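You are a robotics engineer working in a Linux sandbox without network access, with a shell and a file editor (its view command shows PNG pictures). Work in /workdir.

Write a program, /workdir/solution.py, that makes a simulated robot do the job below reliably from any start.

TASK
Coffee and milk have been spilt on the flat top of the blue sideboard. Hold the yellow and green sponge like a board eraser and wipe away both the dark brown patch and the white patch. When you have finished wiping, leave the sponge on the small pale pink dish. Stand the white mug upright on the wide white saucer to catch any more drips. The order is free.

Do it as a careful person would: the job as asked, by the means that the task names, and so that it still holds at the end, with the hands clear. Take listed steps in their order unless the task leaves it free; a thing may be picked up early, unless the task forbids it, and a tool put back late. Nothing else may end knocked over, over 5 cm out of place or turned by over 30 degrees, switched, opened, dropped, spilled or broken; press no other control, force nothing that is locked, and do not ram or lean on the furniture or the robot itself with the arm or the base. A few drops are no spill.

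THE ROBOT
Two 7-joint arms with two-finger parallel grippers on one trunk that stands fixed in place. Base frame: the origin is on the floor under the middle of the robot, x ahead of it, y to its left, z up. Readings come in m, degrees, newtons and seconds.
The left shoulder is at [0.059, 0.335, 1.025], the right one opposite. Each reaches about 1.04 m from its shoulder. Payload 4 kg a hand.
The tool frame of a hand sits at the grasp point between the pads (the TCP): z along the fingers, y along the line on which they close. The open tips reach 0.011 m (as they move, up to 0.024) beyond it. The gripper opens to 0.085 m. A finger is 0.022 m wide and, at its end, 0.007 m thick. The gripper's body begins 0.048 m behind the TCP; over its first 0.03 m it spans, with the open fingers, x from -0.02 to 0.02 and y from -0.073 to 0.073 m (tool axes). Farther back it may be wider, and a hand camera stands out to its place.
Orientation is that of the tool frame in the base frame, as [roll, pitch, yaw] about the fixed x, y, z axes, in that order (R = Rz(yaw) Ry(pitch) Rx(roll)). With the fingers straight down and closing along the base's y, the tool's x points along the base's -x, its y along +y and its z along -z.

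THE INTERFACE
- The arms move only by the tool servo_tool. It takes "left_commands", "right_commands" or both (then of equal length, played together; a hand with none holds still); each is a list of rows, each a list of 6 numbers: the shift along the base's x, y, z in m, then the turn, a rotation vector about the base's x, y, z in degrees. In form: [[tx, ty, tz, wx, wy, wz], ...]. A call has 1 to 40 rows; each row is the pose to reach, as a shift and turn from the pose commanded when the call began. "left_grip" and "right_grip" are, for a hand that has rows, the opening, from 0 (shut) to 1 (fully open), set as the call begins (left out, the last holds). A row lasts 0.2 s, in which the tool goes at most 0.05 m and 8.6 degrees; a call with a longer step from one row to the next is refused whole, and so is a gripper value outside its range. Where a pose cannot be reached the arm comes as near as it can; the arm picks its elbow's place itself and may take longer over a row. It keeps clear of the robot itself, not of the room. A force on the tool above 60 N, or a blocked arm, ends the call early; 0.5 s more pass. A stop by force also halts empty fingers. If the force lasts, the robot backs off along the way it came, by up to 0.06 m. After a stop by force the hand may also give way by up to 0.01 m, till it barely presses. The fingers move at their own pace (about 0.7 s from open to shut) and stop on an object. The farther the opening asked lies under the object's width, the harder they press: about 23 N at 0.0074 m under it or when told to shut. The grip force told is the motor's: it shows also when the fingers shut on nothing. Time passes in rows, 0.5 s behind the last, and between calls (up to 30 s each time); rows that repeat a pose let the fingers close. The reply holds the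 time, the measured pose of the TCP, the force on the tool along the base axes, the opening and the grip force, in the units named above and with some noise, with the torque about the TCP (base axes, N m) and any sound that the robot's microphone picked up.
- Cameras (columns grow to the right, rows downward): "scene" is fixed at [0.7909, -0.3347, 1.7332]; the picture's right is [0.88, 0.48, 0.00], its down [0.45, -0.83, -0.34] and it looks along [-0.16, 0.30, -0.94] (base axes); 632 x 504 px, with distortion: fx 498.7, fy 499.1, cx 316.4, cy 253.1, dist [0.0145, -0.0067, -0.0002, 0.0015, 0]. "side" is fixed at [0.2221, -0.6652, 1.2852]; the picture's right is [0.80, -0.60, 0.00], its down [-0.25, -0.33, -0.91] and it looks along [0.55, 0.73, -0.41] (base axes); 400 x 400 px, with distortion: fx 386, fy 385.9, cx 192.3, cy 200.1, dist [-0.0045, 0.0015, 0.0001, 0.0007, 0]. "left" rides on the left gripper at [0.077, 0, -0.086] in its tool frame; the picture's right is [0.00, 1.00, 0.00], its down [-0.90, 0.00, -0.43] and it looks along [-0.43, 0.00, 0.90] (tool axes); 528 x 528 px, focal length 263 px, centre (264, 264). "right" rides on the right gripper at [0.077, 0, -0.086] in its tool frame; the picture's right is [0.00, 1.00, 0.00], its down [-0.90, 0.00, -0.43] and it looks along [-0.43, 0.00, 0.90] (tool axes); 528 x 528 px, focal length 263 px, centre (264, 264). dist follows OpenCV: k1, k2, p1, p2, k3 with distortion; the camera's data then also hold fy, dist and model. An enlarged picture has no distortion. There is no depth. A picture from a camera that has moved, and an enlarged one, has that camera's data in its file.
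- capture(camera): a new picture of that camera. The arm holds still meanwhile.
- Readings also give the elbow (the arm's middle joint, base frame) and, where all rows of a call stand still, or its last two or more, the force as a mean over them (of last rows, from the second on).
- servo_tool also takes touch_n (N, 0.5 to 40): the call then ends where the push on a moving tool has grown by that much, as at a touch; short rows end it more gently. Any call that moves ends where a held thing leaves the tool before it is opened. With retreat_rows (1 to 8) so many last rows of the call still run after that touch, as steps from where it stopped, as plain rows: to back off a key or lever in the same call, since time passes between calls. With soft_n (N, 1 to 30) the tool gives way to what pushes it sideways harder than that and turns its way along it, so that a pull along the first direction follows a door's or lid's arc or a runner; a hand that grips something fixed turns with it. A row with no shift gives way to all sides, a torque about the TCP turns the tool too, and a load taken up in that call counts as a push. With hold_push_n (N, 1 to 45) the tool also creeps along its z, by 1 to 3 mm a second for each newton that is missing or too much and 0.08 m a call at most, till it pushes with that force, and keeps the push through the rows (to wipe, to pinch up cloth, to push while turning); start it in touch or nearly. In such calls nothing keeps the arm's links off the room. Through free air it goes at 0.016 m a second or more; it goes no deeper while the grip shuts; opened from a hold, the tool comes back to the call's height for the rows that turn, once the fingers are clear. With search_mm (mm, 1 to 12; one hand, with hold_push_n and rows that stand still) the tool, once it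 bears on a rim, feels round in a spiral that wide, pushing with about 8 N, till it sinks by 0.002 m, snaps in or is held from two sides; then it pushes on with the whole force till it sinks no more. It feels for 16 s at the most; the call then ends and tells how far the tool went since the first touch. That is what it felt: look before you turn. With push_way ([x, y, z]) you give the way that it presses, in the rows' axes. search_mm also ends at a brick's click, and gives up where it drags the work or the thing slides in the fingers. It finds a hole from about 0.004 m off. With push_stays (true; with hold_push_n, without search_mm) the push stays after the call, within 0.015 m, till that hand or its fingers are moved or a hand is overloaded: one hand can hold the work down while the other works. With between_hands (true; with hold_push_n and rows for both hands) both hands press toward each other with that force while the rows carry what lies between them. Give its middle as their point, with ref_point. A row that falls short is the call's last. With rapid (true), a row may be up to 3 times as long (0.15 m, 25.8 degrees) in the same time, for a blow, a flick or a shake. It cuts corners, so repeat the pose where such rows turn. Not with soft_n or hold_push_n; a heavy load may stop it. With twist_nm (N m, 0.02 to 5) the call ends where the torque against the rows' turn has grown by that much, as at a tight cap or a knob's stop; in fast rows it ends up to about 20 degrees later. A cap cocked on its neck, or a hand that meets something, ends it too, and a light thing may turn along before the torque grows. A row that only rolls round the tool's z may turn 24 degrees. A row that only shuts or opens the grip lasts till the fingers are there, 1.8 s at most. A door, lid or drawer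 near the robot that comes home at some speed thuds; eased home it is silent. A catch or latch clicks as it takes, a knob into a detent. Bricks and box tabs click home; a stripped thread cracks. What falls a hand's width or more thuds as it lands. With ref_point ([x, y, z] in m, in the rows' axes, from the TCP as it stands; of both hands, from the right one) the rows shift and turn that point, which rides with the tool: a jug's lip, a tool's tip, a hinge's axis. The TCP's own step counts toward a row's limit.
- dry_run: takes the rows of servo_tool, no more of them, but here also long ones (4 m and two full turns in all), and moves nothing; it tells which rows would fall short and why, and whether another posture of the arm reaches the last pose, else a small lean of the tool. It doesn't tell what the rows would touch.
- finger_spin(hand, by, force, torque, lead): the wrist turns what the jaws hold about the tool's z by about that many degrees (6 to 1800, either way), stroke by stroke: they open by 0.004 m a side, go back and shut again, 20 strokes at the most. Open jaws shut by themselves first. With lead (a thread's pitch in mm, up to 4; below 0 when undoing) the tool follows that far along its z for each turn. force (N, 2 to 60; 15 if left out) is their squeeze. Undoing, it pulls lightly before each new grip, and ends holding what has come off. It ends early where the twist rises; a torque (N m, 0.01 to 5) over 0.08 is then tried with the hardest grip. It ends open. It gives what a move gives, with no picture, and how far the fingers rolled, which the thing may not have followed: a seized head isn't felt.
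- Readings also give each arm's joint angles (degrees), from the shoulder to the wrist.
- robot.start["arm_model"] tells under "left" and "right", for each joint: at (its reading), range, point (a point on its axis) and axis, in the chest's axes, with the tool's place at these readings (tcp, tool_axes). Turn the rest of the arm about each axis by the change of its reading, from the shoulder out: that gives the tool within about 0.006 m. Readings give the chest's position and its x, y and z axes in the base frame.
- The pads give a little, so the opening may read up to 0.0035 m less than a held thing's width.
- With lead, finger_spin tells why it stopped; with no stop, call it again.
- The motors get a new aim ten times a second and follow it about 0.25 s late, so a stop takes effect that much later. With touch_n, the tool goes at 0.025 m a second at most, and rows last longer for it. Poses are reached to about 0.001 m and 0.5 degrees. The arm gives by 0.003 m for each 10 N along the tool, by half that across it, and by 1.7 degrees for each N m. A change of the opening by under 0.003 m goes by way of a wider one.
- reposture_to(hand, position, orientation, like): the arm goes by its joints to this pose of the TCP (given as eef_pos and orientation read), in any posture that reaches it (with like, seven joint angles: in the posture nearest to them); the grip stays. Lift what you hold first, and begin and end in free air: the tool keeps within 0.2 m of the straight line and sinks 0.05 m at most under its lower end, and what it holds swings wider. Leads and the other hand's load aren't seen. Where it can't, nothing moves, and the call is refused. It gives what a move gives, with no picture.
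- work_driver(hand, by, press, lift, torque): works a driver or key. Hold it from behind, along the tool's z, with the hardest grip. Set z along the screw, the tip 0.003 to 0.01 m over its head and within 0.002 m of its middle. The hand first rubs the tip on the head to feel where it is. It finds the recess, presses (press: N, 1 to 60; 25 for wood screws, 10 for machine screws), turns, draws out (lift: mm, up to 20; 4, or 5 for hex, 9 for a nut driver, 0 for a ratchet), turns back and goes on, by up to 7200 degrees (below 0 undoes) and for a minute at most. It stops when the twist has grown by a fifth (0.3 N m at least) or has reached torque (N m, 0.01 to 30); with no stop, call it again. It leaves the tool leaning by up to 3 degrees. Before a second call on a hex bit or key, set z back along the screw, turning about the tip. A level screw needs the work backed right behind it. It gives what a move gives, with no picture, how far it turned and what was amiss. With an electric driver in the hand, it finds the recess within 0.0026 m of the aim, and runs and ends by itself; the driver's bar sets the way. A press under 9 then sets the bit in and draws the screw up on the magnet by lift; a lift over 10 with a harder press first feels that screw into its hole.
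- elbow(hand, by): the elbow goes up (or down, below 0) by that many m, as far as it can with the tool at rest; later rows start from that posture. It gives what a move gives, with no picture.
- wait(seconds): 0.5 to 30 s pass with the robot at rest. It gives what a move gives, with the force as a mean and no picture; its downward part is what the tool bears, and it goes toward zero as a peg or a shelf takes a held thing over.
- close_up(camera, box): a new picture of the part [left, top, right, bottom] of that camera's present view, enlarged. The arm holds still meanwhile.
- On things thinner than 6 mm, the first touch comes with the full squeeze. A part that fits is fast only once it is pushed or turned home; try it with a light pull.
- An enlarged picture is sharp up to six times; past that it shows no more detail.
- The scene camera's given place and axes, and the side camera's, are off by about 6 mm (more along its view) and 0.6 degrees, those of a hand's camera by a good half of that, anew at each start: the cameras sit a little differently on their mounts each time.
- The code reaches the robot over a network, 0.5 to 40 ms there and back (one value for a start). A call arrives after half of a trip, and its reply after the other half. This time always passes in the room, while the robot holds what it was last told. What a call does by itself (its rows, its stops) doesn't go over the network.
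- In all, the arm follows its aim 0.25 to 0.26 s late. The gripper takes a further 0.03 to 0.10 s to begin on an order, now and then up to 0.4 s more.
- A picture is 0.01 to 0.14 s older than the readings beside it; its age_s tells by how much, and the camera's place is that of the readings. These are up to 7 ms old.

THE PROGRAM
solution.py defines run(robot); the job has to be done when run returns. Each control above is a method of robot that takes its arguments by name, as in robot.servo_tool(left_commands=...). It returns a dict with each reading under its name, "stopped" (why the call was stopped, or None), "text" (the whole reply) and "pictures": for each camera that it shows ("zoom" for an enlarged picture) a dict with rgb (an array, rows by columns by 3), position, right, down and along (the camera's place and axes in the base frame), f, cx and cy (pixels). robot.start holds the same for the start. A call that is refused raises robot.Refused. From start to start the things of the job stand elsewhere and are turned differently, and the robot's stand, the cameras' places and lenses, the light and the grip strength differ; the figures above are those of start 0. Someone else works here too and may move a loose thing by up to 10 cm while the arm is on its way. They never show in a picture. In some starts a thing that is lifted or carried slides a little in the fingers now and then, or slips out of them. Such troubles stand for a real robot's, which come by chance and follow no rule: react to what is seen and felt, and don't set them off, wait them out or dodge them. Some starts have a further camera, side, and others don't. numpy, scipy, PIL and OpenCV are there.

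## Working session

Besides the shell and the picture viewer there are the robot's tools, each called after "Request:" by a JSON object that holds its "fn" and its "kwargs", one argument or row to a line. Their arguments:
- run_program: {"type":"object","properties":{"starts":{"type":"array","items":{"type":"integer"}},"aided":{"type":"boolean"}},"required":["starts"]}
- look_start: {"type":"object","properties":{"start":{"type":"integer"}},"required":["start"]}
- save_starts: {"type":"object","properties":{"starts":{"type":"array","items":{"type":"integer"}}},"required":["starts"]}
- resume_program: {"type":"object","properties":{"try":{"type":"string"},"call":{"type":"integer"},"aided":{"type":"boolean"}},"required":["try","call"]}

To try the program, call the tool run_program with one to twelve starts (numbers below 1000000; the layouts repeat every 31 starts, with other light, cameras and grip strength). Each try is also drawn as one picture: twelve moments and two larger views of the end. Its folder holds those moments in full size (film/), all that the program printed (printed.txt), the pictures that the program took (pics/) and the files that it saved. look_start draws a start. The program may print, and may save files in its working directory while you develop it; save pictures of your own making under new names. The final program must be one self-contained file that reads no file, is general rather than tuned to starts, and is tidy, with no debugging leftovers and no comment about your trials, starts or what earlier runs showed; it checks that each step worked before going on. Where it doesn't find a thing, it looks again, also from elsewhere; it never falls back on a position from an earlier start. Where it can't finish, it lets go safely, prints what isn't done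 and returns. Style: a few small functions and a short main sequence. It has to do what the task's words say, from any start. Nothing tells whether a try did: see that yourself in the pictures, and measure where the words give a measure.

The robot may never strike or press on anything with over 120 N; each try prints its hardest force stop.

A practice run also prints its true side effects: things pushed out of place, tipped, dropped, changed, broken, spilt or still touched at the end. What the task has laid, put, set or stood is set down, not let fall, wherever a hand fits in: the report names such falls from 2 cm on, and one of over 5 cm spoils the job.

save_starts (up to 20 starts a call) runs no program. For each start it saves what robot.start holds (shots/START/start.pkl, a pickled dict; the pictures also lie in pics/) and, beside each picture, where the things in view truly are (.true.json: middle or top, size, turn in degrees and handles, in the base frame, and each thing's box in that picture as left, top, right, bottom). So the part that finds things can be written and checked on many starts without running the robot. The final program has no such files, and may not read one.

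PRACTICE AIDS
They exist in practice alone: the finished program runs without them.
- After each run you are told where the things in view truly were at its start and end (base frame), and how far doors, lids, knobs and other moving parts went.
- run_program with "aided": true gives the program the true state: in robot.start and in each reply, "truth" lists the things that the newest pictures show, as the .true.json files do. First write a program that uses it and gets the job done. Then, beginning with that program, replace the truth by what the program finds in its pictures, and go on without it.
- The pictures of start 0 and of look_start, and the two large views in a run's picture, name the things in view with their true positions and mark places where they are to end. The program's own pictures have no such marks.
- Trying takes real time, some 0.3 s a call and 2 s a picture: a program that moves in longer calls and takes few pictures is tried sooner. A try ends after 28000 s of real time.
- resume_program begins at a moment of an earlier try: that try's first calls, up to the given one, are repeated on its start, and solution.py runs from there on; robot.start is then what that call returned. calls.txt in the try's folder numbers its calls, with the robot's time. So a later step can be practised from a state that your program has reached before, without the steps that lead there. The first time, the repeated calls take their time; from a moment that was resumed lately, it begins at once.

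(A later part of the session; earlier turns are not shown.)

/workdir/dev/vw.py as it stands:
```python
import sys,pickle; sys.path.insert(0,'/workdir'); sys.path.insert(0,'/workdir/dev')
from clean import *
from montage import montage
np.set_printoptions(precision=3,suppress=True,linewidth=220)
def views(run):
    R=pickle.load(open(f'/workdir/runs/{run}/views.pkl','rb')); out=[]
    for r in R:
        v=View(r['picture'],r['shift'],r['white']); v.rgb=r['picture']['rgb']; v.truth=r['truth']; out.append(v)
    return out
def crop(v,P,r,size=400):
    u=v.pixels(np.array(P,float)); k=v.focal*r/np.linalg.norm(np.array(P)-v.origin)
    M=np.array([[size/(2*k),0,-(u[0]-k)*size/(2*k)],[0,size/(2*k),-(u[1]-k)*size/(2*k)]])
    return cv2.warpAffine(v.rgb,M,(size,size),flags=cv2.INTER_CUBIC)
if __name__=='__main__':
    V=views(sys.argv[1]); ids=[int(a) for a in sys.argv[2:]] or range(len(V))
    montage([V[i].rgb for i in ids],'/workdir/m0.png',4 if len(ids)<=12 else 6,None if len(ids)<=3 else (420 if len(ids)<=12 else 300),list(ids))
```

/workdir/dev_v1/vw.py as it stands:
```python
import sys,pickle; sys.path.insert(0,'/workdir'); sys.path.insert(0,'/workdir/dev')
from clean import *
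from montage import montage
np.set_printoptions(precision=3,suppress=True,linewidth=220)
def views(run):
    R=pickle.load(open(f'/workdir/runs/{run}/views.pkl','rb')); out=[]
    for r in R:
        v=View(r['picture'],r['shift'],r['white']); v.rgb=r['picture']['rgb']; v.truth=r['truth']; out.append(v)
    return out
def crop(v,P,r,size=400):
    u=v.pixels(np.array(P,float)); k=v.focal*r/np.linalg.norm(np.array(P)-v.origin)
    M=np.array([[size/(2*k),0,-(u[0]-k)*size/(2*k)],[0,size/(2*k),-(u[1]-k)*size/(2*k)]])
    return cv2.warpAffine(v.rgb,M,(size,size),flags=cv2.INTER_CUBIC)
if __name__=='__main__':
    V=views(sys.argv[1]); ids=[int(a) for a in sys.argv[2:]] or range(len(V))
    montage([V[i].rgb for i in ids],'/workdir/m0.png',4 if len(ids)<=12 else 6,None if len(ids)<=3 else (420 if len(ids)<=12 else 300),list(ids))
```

```bash
cd /workdir && python3 dev/summ.py 020; grep -vE "^(>|<) (hover|take|let_go|plan_seat$|plan_carry$|plan_grasp$)|^       |capture|^> " runs/020_start199/log.txt | sed -n '28,175p' | cut -c1-230
```

```text
020_start172 mug 1(t0) sp 3 td 8 8 11 11 35 lift 0.918 0.910 0.877 0.862 0.877 grasp right,0.826,0.13,0.888,0,45,15. right,0.929,-0.115,0.882,1.057,48.935,-10.773 right,0.782,-0.455,0.832,0,30,-81.105 dryfail 0   ['the mug is no longer where it was']
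020_start192 mug 4(t0) sp 5 td 7 8 8 32 lift 0.914 0.862 0.862 0.877 grasp right,0.846,0.142,0.884,0,70,60. right,0.749,-0.225,0.832,0,30,-40.096 dryfail 0   
020_start199 mug 4(t0) sp 7 td 33 6 7 7 30 lift 0.914 0.910 0.910 0.914 0.862 0.862 0.877 grasp left,0.882,0.206,0.884,0,60,0. left,0.879,0.183,0.88,0,55,-25. left,0.878,0.185,0.88,0,55,-35. left,0.87,0.194,0.884,0,60,-20. right,0.72,-0.363,0.832,0,30,-36.224 dryfail 0   ['the mug is no longer where it was', 'the mug is not in the fingers', 'the mug does not hang free in the fingers', 'the mug is not in the fingers']
020_start203 mug 8(t0) sp 2 td -0 10 9 9 32 lift 0.906 0.906 0.877 0.862 0.877 grasp left,0.925,0.122,0.876,0,40,-20. right,0.641,-0.01,0.876,0,40,-20. right,0.777,-0.454,0.832,0,25,-82.019 dryfail 0   ['the mug has to be taken anew']
020_start234 mug 2(t0) sp 6 td 1 7 10 10 33 lift 0.906 0.906 0.877 0.862 0.877 grasp left,0.924,0.124,0.876,0,40,-20. right,0.761,-0.01,0.876,0,40,-25. right,0.778,-0.454,0.832,0,30,-81.117 dryfail 0   ['the mug has to be taken anew']
020_start265 mug 1(t0) sp 7 td 1 8 11 11 34 lift 0.906 0.906 0.877 0.862 0.877 grasp left,0.925,0.123,0.876,0,40,-20. right,0.729,0.014,0.876,0,40,-20. right,0.78,-0.456,0.832,0,30,-81.64 dryfail 0   ['the mug has to be taken anew', 'the mug is no longer where it was']
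  #15 dry every row is in reach
< plan_grasp 1.7s ('left', array([ 0.   ,  0.   ,  0.084,  0.   , 60.   ,  0.   ]), array([ 0.882,  0.206,  0.884,  0.   , 60.   ,  0.   ]))
  #16 t 34.0 r 5  [0.5705, -0.1544, 1.1676] [179.8, -28.0, 15.0] F [0.8, 0.3, -0.6] T [0.0, -0.03, -0.01] w 0.0854 0.0  
  #17 t 36.5 l 10  [0.7865, 0.2032, 0.9492] [-179.4, -59.9, -0.4] F [-0.8, -0.3, 0.4] T [0.0, 0.01, -0.01] w 0.0854 0.0  
    view 5 onge[0.72,-0.362,0.816] dish[0.89,-0.302,0.814,28.0,0]  mug[0.896,0.196,0.849,-41.0,0] ucer[0.92,-0.034,0.81,3.0,0]  box[0.779,0.401,0.836,-72.0,0]
    locate mug True [  0.882   0.207   0.8   318.      0.      0.   ]
  #19 dry every row is in reach
< plan_grasp 1.0s ('left', array([ 0.   ,  0.   ,  0.084,  0.   , 60.   ,  0.   ]), array([ 0.882,  0.207,  0.884,  0.   , 60.   ,  0.   ]))
  #20 t 39.2 l 5  [0.83, 0.2074, 0.9116] [179.8, -59.9, 0.3] F [0.0, 0.2, 0.5] T [-0.01, 0.01, -0.04] w 0.0854 0.0  
    view 6 onge[0.72,-0.362,0.816] dish[0.89,-0.302,0.814,28.0,0]  mug[0.896,0.196,0.849,-41.0,0] ucer[0.92,-0.034,0.81,3.0,0]  box[0.779,0.401,0.836,-72.0,0]
    locate mug True [  0.882   0.207   0.8   318.      0.      0.   ]
  #22 t 42.6 l 9 {'touch_n': 4} [0.8805, 0.2082, 0.8832] [179.8, -59.9, 0.3] F [-0.4, -0.1, 0.4] T [0.02, 0.0, 0.0] w 0.0854 0.0  
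  #23 t 44.6 l 6 {'left_grip': 0.7764705882352941} [0.8804, 0.2079, 0.8834] [179.9, -60.0, 0.2] F [1.2, -1.2, 0.3] T [-0.01, -0.02, 0.01] w 0.0773 33.9  
< plan_seat 0.0s [  0.922  -0.036   0.89    0.     60.    -20.   ]
< plan_carry 0.4s [[  0.882   0.207   0.914   0.     60.      0.   ] [  0.902   0.086   0.914   0.     60.    -10.   ] [  0.922  -0.036   0.914   0.     60.    -20.   ]]
  #24 t 47.3 r 9  [0.5711, -0.4002, 1.169] [179.9, -28.0, 15.0] F [0.6, 0.0, 0.4] T [0.01, -0.02, -0.01] w 0.0854 0.1  
  #25 t 48.5 r 3  [0.5696, -0.3949, 1.1699] [179.8, -28.0, 15.0] F [0.2, -0.3, 0.1] T [0.01, -0.01, 0.02] w 0.0854 0.1  
  #26 t 49.8 l 4  [0.8805, 0.2073, 0.9142] [179.9, -59.8, 0.2] F [1.2, 0.1, -2.9] T [-0.01, 0.03, 0.01] w 0.0773 34.0  
  #27 t 51.8 l 16 {'touch_n': 2} [0.8838, 0.181, 0.9159] [-179.6, -60.3, -2.4] F [0.2, 0.1, -0.5] T [0.02, 0.04, 0.01] w 0.0777 0.0 stopped in row 2 (left hand): the force on the tool changed by as much as was asked; the commanded
PRINT Setback: the mug is not in the fingers
  #28 t 53.7 l 6 {'left_grip': 1.0} [0.8838, 0.1809, 0.914] [179.9, -59.8, -2.0] F [-0.2, 0.3, -0.3] T [0.03, 0.01, 0.0] w 0.0851 0.1  
  #29 t 56.2 l 10  [0.7897, 0.1853, 0.9675] [179.9, -59.9, -2.0] F [0.2, -0.1, 0.3] T [0.0, 0.01, -0.05] w 0.0851 0.1  
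  #30 t 57.4 l 3  [0.7888, 0.1843, 0.9705] [-179.6, -60.3, -2.4] F [0.2, -0.4, -0.1] T [-0.01, 0.01, 0.0] w 0.0851 0.2  
  #31 t 59.9 l 10  [0.5908, 0.218, 1.1713] [179.9, -28.3, 0.1] F [0.1, 0.4, -0.2] T [-0.01, 0.01, -0.02] w 0.0851 0.1  
  #32 t 61.0 l 3  [0.5895, 0.2203, 1.1667] [-179.8, -27.6, -0.1] F [-0.3, 1.0, -0.3] T [-0.04, 0.02, 0.01] w 0.0851 0.0  
  #33 t 63.0 r 7  [0.5917, -0.2187, 1.1683] [179.8, -28.1, 0.0] F [-0.7, 0.0, 0.2] T [0.04, 0.03, 0.02] w 0.0854 0.0  
    view 7 onge[0.72,-0.362,0.816] dish[0.89,-0.302,0.814,28.0,0]  mug[0.891,0.17,0.849,-51.0,0] ucer[0.92,-0.034,0.81,3.0,0]  box[0.779,0.401,0.836,-72.0,0]
    view 8 onge[0.72,-0.362,0.816] dish[0.89,-0.302,0.814,28.0,0]  mug[0.891,0.17,0.849,-51.0,0] ucer[0.92,-0.034,0.81,3.0,0]  box[0.779,0.401,0.836,-72.0,0]
    locate sponge True [  0.72   -0.364   0.8   -36.711  -0.     -0.   ]
    locate saucer True [ 0.922 -0.036  0.8   31.446  0.     0.   ]
    locate mug True [  0.879   0.183   0.8   309.      0.      0.   ]
    locate dish True [  0.885  -0.308   0.8   -18.632   0.      0.   ]
< survey 1.6s ({'saucer': array([ 0.922, -0.036,  0.8  , 31.446,  0.   ,  0.   ]), 'dish': array([  0.885,  -0.308,   0.8  , -18.632,   0.   ,   0.   ]), 'sponge': array([  0.72 ,  -0.364,   0.8  , -36.711,  -0.   ,  -0.   ]), 'mu
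  #36 dry every row is in reach
< plan_grasp 2.2s ('left', array([  0.  ,   0.  ,   0.08,   0.  ,  55.  , -25.  ]), array([  0.879,   0.183,   0.88 ,   0.   ,  55.   , -25.   ]))
  #37 t 68.4 r 5  [0.5708, -0.1417, 1.1701] [179.9, -28.0, 15.0] F [0.2, 0.4, 0.1] T [0.02, -0.03, -0.04] w 0.0854 0.1  
  #38 t 70.9 l 10  [0.7975, 0.2223, 0.9483] [-179.5, -54.8, -25.5] F [0.1, 0.7, -0.3] T [0.02, 0.0, 0.02] w 0.0851 0.1  
    view 9 onge[0.72,-0.362,0.816] dish[0.89,-0.302,0.814,28.0,0]  mug[0.891,0.17,0.849,-51.0,0] ucer[0.92,-0.034,0.81,3.0,0]  box[0.779,0.401,0.836,-72.0,0]
    locate mug True [  0.879   0.185   0.8   309.      0.      0.   ]
  #40 dry every row is in reach
< plan_grasp 1.2s ('left', array([  0.  ,   0.  ,   0.08,   0.  ,  55.  , -25.  ]), array([  0.879,   0.185,   0.88 ,   0.   ,  55.   , -25.   ]))
  #41 t 73.9 l 5  [0.8335, 0.2064, 0.9137] [-179.5, -54.8, -25.5] F [-0.9, 0.2, -0.4] T [0.01, 0.0, 0.05] w 0.0851 0.1  
    view 10 onge[0.72,-0.362,0.816] dish[0.89,-0.302,0.814,28.0,0]  mug[0.891,0.17,0.849,-51.0,0] ucer[0.92,-0.034,0.81,3.0,0]  box[0.779,0.401,0.836,-72.0,0]
    locate mug True [  0.879   0.185   0.8   309.      0.      0.   ]
  #43 t 77.4 l 9 {'touch_n': 4} [0.88, 0.1856, 0.8787] [-179.5, -54.8, -25.5] F [0.9, -0.9, 0.3] T [0.01, 0.0, -0.01] w 0.0851 0.1  
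  #44 t 79.3 l 6 {'left_grip': 0.7764705882352941} [0.88, 0.1855, 0.8791] [-179.5, -54.8, -25.5] F [0.3, -0.8, 0.3] T [-0.04, 0.05, 0.0] w 0.0751 29.9  
< plan_seat 0.0s [  0.922  -0.036   0.886   0.     55.    -20.   ]
< plan_carry 0.3s [[  0.879   0.185   0.91    0.     55.    -25.   ] [  0.901   0.074   0.91    0.     55.    -22.5  ] [  0.922  -0.036   0.91    0.     55.    -20.   ]]
  #45 t 82.0 r 9  [0.5699, -0.3939, 1.1703] [179.9, -28.0, 15.0] F [-0.6, 0.1, 0.2] T [0.0, -0.01, 0.0] w 0.0854 0.0  
  #46 t 83.3 l 4  [0.8792, 0.1858, 0.907] [-179.5, -54.7, -25.5] F [-1.0, -1.0, -2.5] T [0.04, -0.01, 0.0] w 0.0751 29.4  
  #47 t 84.5 l 3  [0.8788, 0.1851, 0.9135] [-179.9, -55.3, -25.1] F [0.0, -0.4, 3.3] T [-0.02, -0.03, 0.03] w 0.0751 28.4  
PRINT Setback: the mug does not hang free in the fingers
  #48 t 85.5 l 7 {'touch_n': 3} [0.8787, 0.1852, 0.9135] [-179.9, -55.1, -25.2] F [0.1, 0.2, -0.4] T [0.0, -0.03, -0.01] w 0.0751 27.1 stopped in row 2 (left hand): the force on the tool changed by as much as was asked; the comman
< touch_down 0.0s 0.033499999999999974
  #49 t 87.5 l 6 {'left_grip': 1.0} [0.8776, 0.1848, 0.9136] [-179.9, -55.1, -25.2] F [-0.1, -0.7, -0.6] T [0.01, 0.02, 0.04] w 0.0852 0.1  
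  #50 t 90.2 l 11  [0.797, 0.2238, 0.9756] [-179.9, -55.1, -25.2] F [0.0, 0.2, -0.2] T [0.01, 0.01, 0.0] w 0.0852 0.0  
  #51 t 92.7 l 10  [0.5937, 0.2208, 1.1676] [-179.8, -28.1, 0.1] F [0.2, -0.3, -0.7] T [0.01, -0.01, -0.03] w 0.0852 0.0  
  #52 t 93.9 l 3  [0.5898, 0.2193, 1.1688] [179.7, -27.9, 0.3] F [-0.4, 0.0, 0.0] T [0.01, -0.01, 0.02] w 0.0852 0.1  
  #53 t 95.8 r 7  [0.5905, -0.2172, 1.1653] [179.9, -28.0, 0.0] F [0.2, -0.1, 0.9] T [0.0, 0.03, -0.01] w 0.0854 0.0  
  #54 t 96.9 r 3  [0.5898, -0.219, 1.168] [179.9, -28.0, 0.0] F [0.4, 0.0, 0.1] T [0.0, 0.0, 0.01] w 0.0854 0.0  
    view 11 onge[0.72,-0.362,0.816] dish[0.89,-0.302,0.814,28.0,0]  mug[0.889,0.171,0.849,-51.0,0] ucer[0.92,-0.034,0.81,3.0,0]  box[0.779,0.401,0.836,-72.0,0]
    view 12 onge[0.72,-0.362,0.816] dish[0.89,-0.302,0.814,28.0,0]  mug[0.889,0.171,0.849,-51.0,0] ucer[0.92,-0.034,0.81,3.0,0]  box[0.779,0.401,0.836,-72.0,0]
    locate sponge True [  0.72   -0.363   0.8   -36.706  -0.     -0.   ]
    locate saucer True [ 0.922 -0.036  0.8   31.392  0.     0.   ]
    locate mug True [  0.878   0.185   0.8   306.      0.      0.   ]
    locate dish True [  0.885  -0.308   0.8   -18.412   0.      0.   ]
< survey 1.4s ({'saucer': array([ 0.922, -0.036,  0.8  , 31.392,  0.   ,  0.   ]), 'dish': array([  0.885,  -0.308,   0.8  , -18.412,   0.   ,   0.   ]), 'sponge': array([  0.72 ,  -0.363,   0.8  , -36.706,  -0.   ,  -0.   ]), 'mu
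  #57 dry every row is in reach
< plan_grasp 2.0s ('left', array([  0.  ,   0.  ,   0.08,   0.  ,  55.  , -35.  ]), array([  0.878,   0.185,   0.88 ,   0.   ,  55.   , -35.   ]))
  #58 t 102.0 r 5  [0.5713, -0.1418, 1.1711] [-179.7, -27.9, 14.8] F [-0.1, 0.0, -0.2] T [0.0, 0.02, 0.01] w 0.0854 0.1  
  #59 t 104.6 l 10  [0.8009, 0.2377, 0.9501] [179.6, -54.8, -34.6] F [-0.7, 0.3, -0.1] T [-0.02, 0.01, 0.0] w 0.0852 0.0  
  #60 t 105.8 l 3  [0.8045, 0.2371, 0.9499] [179.6, -54.8, -34.6] F [0.1, 0.3, 0.3] T [0.02, -0.06, 0.0] w 0.0852 0.1  
    view 13 onge[0.72,-0.362,0.816] dish[0.89,-0.302,0.814,28.0,0]  mug[0.889,0.171,0.849,-51.0,0] ucer[0.92,-0.034,0.81,3.0,0]  box[0.779,0.401,0.836,-72.0,0]
    locate mug True [  0.878   0.186   0.8   306.      0.      0.   ]
  #62 dry every row is in reach
< plan_grasp 1.1s ('left', array([  0.  ,   0.  ,   0.08,   0.  ,  55.  , -35.  ]), array([  0.878,   0.186,   0.88 ,   0.   ,  55.   , -35.   ]))
  #63 t 108.6 l 5  [0.8379, 0.215, 0.916] [179.8, -54.9, -35.2] F [-0.1, -0.1, 0.6] T [-0.02, -0.01, 0.03] w 0.0852 0.1  
    view 14 onge[0.72,-0.362,0.816] dish[0.89,-0.302,0.814,28.0,0]  mug[0.889,0.171,0.849,-51.0,0] ucer[0.92,-0.034,0.81,3.0,0]  box[0.779,0.401,0.836,-72.0,0]
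    locate mug True [  0.878   0.186   0.8   306.      0.      0.   ]
  #65 t 112.0 l 9 {'touch_n': 4} [0.8771, 0.1849, 0.8808] [179.8, -54.9, -35.2] F [0.2, -0.4, -0.3] T [0.0, -0.03, 0.04] w 0.0852 0.1  
  #66 t 114.0 l 6 {'left_grip': 0.7764705882352941} [0.8773, 0.1853, 0.881] [179.8, -54.9, -35.1] F [0.8, 0.6, 0.7] T [0.0, 0.0, 0.0] w 0.077 33.7  
< plan_seat 0.0s [  0.922  -0.036   0.886   0.     55.    -30.   ]
< plan_carry 0.3s [[  0.877   0.186   0.91    0.     55.    -35.   ] [  0.9     0.075   0.91    0.     55.    -32.5  ] [  0.922  -0.036   0.91    0.     55.    -30.   ]]
  #67 t 116.6 r 9  [0.5682, -0.3971, 1.1708] [-179.8, -28.0, 14.9] F [0.3, -0.3, 0.0] T [-0.02, 0.01, 0.03] w 0.0854 0.2  
  #68 t 118.0 l 4  [0.8792, 0.1871, 0.915] [-179.6, -55.1, -35.5] F [-0.6, 1.6, 3.3] T [0.09, -0.11, 0.0] w 0.0668 1.5  
  #69 t 118.7 l 3  [0.8791, 0.1872, 0.9151] [-179.5, -55.1, -35.6] F [0.5, 0.0, 0.5] T [0.01, -0.04, 0.03] w 0.0665 0.7 stopped in row 1 (left hand): the held thing left the tool; the commanded pose is now the measured one 
PRINT Setback: the mug is not in the fingers
  #70 t 120.8 l 6 {'left_grip': 1.0} [0.8791, 0.1871, 0.9152] [-179.5, -55.1, -35.6] F [0.0, -0.8, 0.4] T [0.01, 0.03, 0.06] w 0.0853 0.1  
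  #71 t 123.4 l 10  [0.8063, 0.2395, 0.9783] [-179.5, -55.1, -35.6] F [0.0, -0.1, 0.0] T [0.02, 0.01, 0.0] w 0.0853 0.1  
  #72 t 126.0 l 10  [0.5912, 0.2182, 1.1671] [179.8, -28.0, -0.1] F [-0.4, 0.2, 0.3] T [-0.05, 0.01, 0.0] w 0.0853 0.0  
  #73 t 127.9 r 7  [0.5891, -0.2234, 1.1715] [-179.8, -27.9, 0.1] F [0.2, 1.1, 1.2] T [-0.01, 0.03, -0.03] w 0.0854 0.0  
  #74 t 129.0 r 3  [0.5893, -0.2194, 1.1668] [-179.8, -27.9, -0.4] F [0.5, -0.1, -0.5] T [-0.01, -0.01, 0.0] w 0.0854 0.0  
    view 15 onge[0.72,-0.362,0.816] dish[0.89,-0.302,0.814,28.0,0]  mug[0.879,0.18,0.849,-58.0,0] ucer[0.92,-0.034,0.81,3.0,0]  box[0.779,0.401,0.836,-72.0,0]
    view 16 onge[0.72,-0.362,0.816] dish[0.89,-0.302,0.814,28.0,0]  mug[0.879,0.18,0.849,-58.0,0] ucer[0.92,-0.034,0.81,3.0,0]  box[0.779,0.401,0.836,-72.0,0]
    locate sponge True [  0.72   -0.364   0.8   -36.556  -0.     -0.   ]
    locate saucer True [ 0.923 -0.036  0.8   31.544  0.     0.   ]
    locate mug True [  0.87    0.194   0.8   300.      0.      0.   ]
    locate dish True [  0.886  -0.307   0.8   -18.049   0.      0.   ]
< survey 1.1s ({'saucer': array([ 0.923, -0.036,  0.8  , 31.544,  0.   ,  0.   ]), 'dish': array([  0.886,  -0.307,   0.8  , -18.049,   0.   ,   0.   ]), 'sponge': array([  0.72 ,  -0.364,   0.8  , -36.556,  -0.   ,  -0.   ]), 'mu
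  #77 dry every row is in reach
< plan_grasp 1.6s ('left', array([  0.   ,   0.   ,   0.084,   0.   ,  60.   , -20.   ]), array([  0.87 ,   0.194,   0.884,   0.   ,  60.   , -20.   ]))
  #78 t 133.5 r 5  [0.5681, -0.1369, 1.1679] [179.9, -28.0, 14.7] F [-0.7, 0.3, -0.2] T [-0.04, 0.01, 0.04] w 0.0854 0.0  
  #79 t 134.6 r 3  [0.5713, -0.1405, 1.1705] [179.9, -28.0, 15.2] F [0.0, -0.1, -0.1] T [-0.01, -0.01, 0.03] w 0.0854 0.2  
  #80 t 137.1 l 10  [0.779, 0.2281, 0.9506] [179.7, -59.8, -19.7] F [-0.4, 0.1, 0.4] T [0.0, -0.02, -0.04] w 0.0853 0.2  
    view 17 onge[0.72,-0.362,0.816] dish[0.89,-0.302,0.814,28.0,0]  mug[0.879,0.18,0.849,-58.0,0] ucer[0.92,-0.034,0.81,3.0,0]  box[0.779,0.401,0.836,-72.0,0]
    locate mug True [  0.868   0.195   0.8   300.      0.      0.   ]
  #82 dry every row is in reach
< plan_grasp 1.0s ('left', array([  0.   ,   0.   ,   0.084,   0.   ,  60.   , -20.   ]), array([  0.868,   0.195,   0.884,   0.   ,  60.   , -20.   ]))
  #83 t 139.8 l 5  [0.8188, 0.2116, 0.9149] [179.7, -59.8, -19.7] F [-0.3, 1.0, -0.1] T [-0.05, 0.02, -0.01] w 0.0853 0.1  
    view 18 onge[0.72,-0.362,0.816] dish[0.89,-0.302,0.814,28.0,0]  mug[0.879,0.18,0.849,-58.0,0] ucer[0.92,-0.034,0.81,3.0,0]  box[0.779,0.401,0.836,-72.0,0]
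    locate mug True [  0.868   0.196   0.8   300.      0.      0.   ]
  #85 t 143.3 l 9 {'touch_n': 4} [0.8686, 0.196, 0.8832] [179.7, -59.8, -19.7] F [-0.1, 0.1, -0.1] T [0.02, 0.0, -0.01] w 0.0853 0.1  
  #86 t 145.2 l 6 {'left_grip': 0.7764705882352941} [0.8684, 0.1957, 0.8836] [179.7, -59.9, -19.7] F [-0.5, -1.7, 1.1] T [0.0, -0.01, 0.0] w 0.0776 34.4  
< plan_seat 0.0s [  0.923  -0.036   0.89    0.     60.    -20.   ]
< plan_carry 0.3s [[  0.868   0.196   0.914   0.     60.    -20.   ] [  0.895   0.08    0.914   0.     60.    -20.   ] [  0.923  -0.036   0.914   0.     60.    -20.   ]]
  #87 t 147.9 r 9  [0.5705, -0.399, 1.1692] [179.9, -28.0, 15.2] F [-0.3, 0.3, -0.8] T [0.03, -0.02, 0.01] w 0.0854 0.0  
  #88 t 149.0 r 3  [0.5699, -0.3958, 1.1703] [179.9, -28.0, 15.2] F [0.7, 0.2, -0.3] T [0.01, -0.01, 0.0] w 0.0854 0.2  
  #89 t 150.4 l 4  [0.869, 0.1964, 0.9126] [179.7, -59.8, -19.7] F [0.5, -0.4, -2.7] T [0.02, 0.06, -0.02] w 0.0776 33.8  
  #90 t 160.8 l 14 {'touch_n': 2} [0.9212, -0.0358, 0.9134] [179.7, -59.8, -19.7] F [0.3, 0.2, -2.6] T [0.0, 0.01, 0.0] w 0.0776 33.7  
  #91 t 161.9 l 3  [0.9212, -0.0358, 0.9132] [179.7, -59.8, -19.7] F [0.0, 0.4, -3.2] T [0.04, 0.03, -0.01] w 0.0776 34.1  
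  #92 t 163.1 r 3  [0.5701, -0.3959, 1.1702] [179.9, -28.0, 15.2] F [-0.2, 0.4, -0.4] T [0.01, -0.01, 0.0] w 0.0854 0.0  
    view 19 onge[0.72,-0.362,0.816] dish[0.89,-0.302,0.814,28.0,0]  mug[0.932,-0.052,0.878,-57.0,0] ucer[0.92,-0.034,0.81,3.0,0]  box[0.779,0.401,0.836,-72.0,0]
    locate saucer True [ 0.922 -0.035  0.8   47.561  0.     0.   ]
  #94 t 165.1 l 7 {'touch_n': 3} [0.9218, -0.0365, 0.8898] [179.8, -59.9, -19.8] F [-0.1, -0.4, -1.8] T [0.03, 0.04, 0.01] w 0.0776 33.9 stopped in row 4 (left hand): the force on the tool changed by as much as was asked; the comm
< touch_down 0.0s 0.005800000000000027
  #95 t 167.4 l 6 {'left_grip': 1.0} [0.9221, -0.0367, 0.8897] [179.8, -59.9, -19.8] F [-0.6, 0.9, 0.0] T [0.02, -0.02, -0.01] w 0.085 0.1  
  #96 t 170.0 l 10  [0.8346, -0.0042, 0.951] [179.8, -59.9, -19.8] F [-0.2, -0.6, 0.1] T [0.01, 0.03, 0.02] w 0.085 0.1  
  #97 t 172.9 l 12  [0.588, 0.2197, 1.168] [179.7, -28.1, 0.0] F [-0.3, -0.2, 0.5] T [0.0, -0.01, 0.01] w 0.085 0.0  
  #98 t 174.8 r 7  [0.588, -0.2183, 1.1667] [179.6, -28.1, 0.5] F [-0.4, 0.0, 0.2] T [-0.04, 0.02, 0.02] w 0.0854 0.1  
    view 20 onge[0.72,-0.362,0.816] dish[0.89,-0.302,0.814,28.0,0]  mug[0.933,-0.053,0.855,-57.0,0] ucer[0.92,-0.034,0.81,3.0,0]  box[0.779,0.401,0.836,-72.0,0]
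    view 21 onge[0.72,-0.362,0.816] dish[0.89,-0.302,0.814,28.0,0]  mug[0.933,-0.053,0.855,-57.0,0] ucer[0.92,-0.034,0.81,3.0,0]  box[0.779,0.401,0.836,-72.0,0]
    locate sponge True [  0.72   -0.363   0.8   -36.224  -0.     -0.   ]
    locate saucer True [  0.921  -0.036   0.8   -39.891   0.      0.   ]
    locate mug True [  0.924  -0.039   0.806 300.      0.      0.   ]
    locate dish True [  0.886  -0.307   0.8   -18.464   0.      0.   ]
< survey 1.7s ({'saucer': array([  0.921,  -0.036,   0.8  , -39.891,   0.   ,   0.   ]), 'dish': array([  0.886,  -0.307,   0.8  , -18.464,   0.   ,   0.   ]), 'sponge': array([  0.72 ,  -0.363,   0.8  , -36.224,  -0.   ,  -0.   ]
  #101 dry every row is in reach
< plan_grasp 1.6s ('right', array([  0.   ,   0.   ,   0.032,   0.   ,  30.   , -36.224]), array([  0.72 ,  -0.363,   0.832,   0.   ,  30.   , -36.224]))
  #102 t 179.8 l 5  [0.5705, 0.1377, 1.1709] [-179.9, -28.0, -15.2] F [0.1, 0.3, 0.0] T [-0.02, -0.03, 0.0] w 0.085 0.1  
  #103 t 182.2 r 9  [0.6771, -0.3321, 0.9506] [-179.9, -30.3, -36.2] F [-0.1, 0.7, -0.5] T [-0.04, 0.03, -0.01] w 0.0854 0.0  
    view 22 onge[0.72,-0.362,0.816] dish[0.89,-0.302,0.814,28.0,0]  mug[0.933,-0.053,0.855,-57.0,0] ucer[0.92,-0.034,0.81,3.0,0]  box[0.779,0.401,0.836,-72.0,0]
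    locate sponge True [  0.719  -0.362   0.8   -37.004  -0.     -0.   ]
  #105 dry every row is in reach
< plan_grasp 0.6s ('right', array([  0.   ,   0.   ,   0.032,   0.   ,  30.   , -37.004]), array([  0.719,  -0.362,   0.832,   0.   ,  30.   , -37.004]))
  #106 t 184.4 r 5  [0.6972, -0.3465, 0.8845] [179.8, -30.0, -36.6] F [0.2, 1.0, -0.1] T [0.03, -0.02, 0.01] w 0.0854 0.1  
  #107 t 185.6 r 3  [0.6954, -0.3431, 0.8847] [179.8, -30.0, -37.1] F [0.5, 0.0, 0.9] T [0.01, 0.02, 0.0] w 0.0854 0.1  
    view 23 onge[0.72,-0.362,0.816] dish[0.89,-0.302,0.814,28.0,0]  mug[0.933,-0.053,0.855,-57.0,0] ucer[0.92,-0.034,0.81,3.0,0]  box[0.779,0.401,0.836,-72.0,0]
    locate sponge True [  0.72   -0.362   0.8   -37.119  -0.     -0.   ]
```

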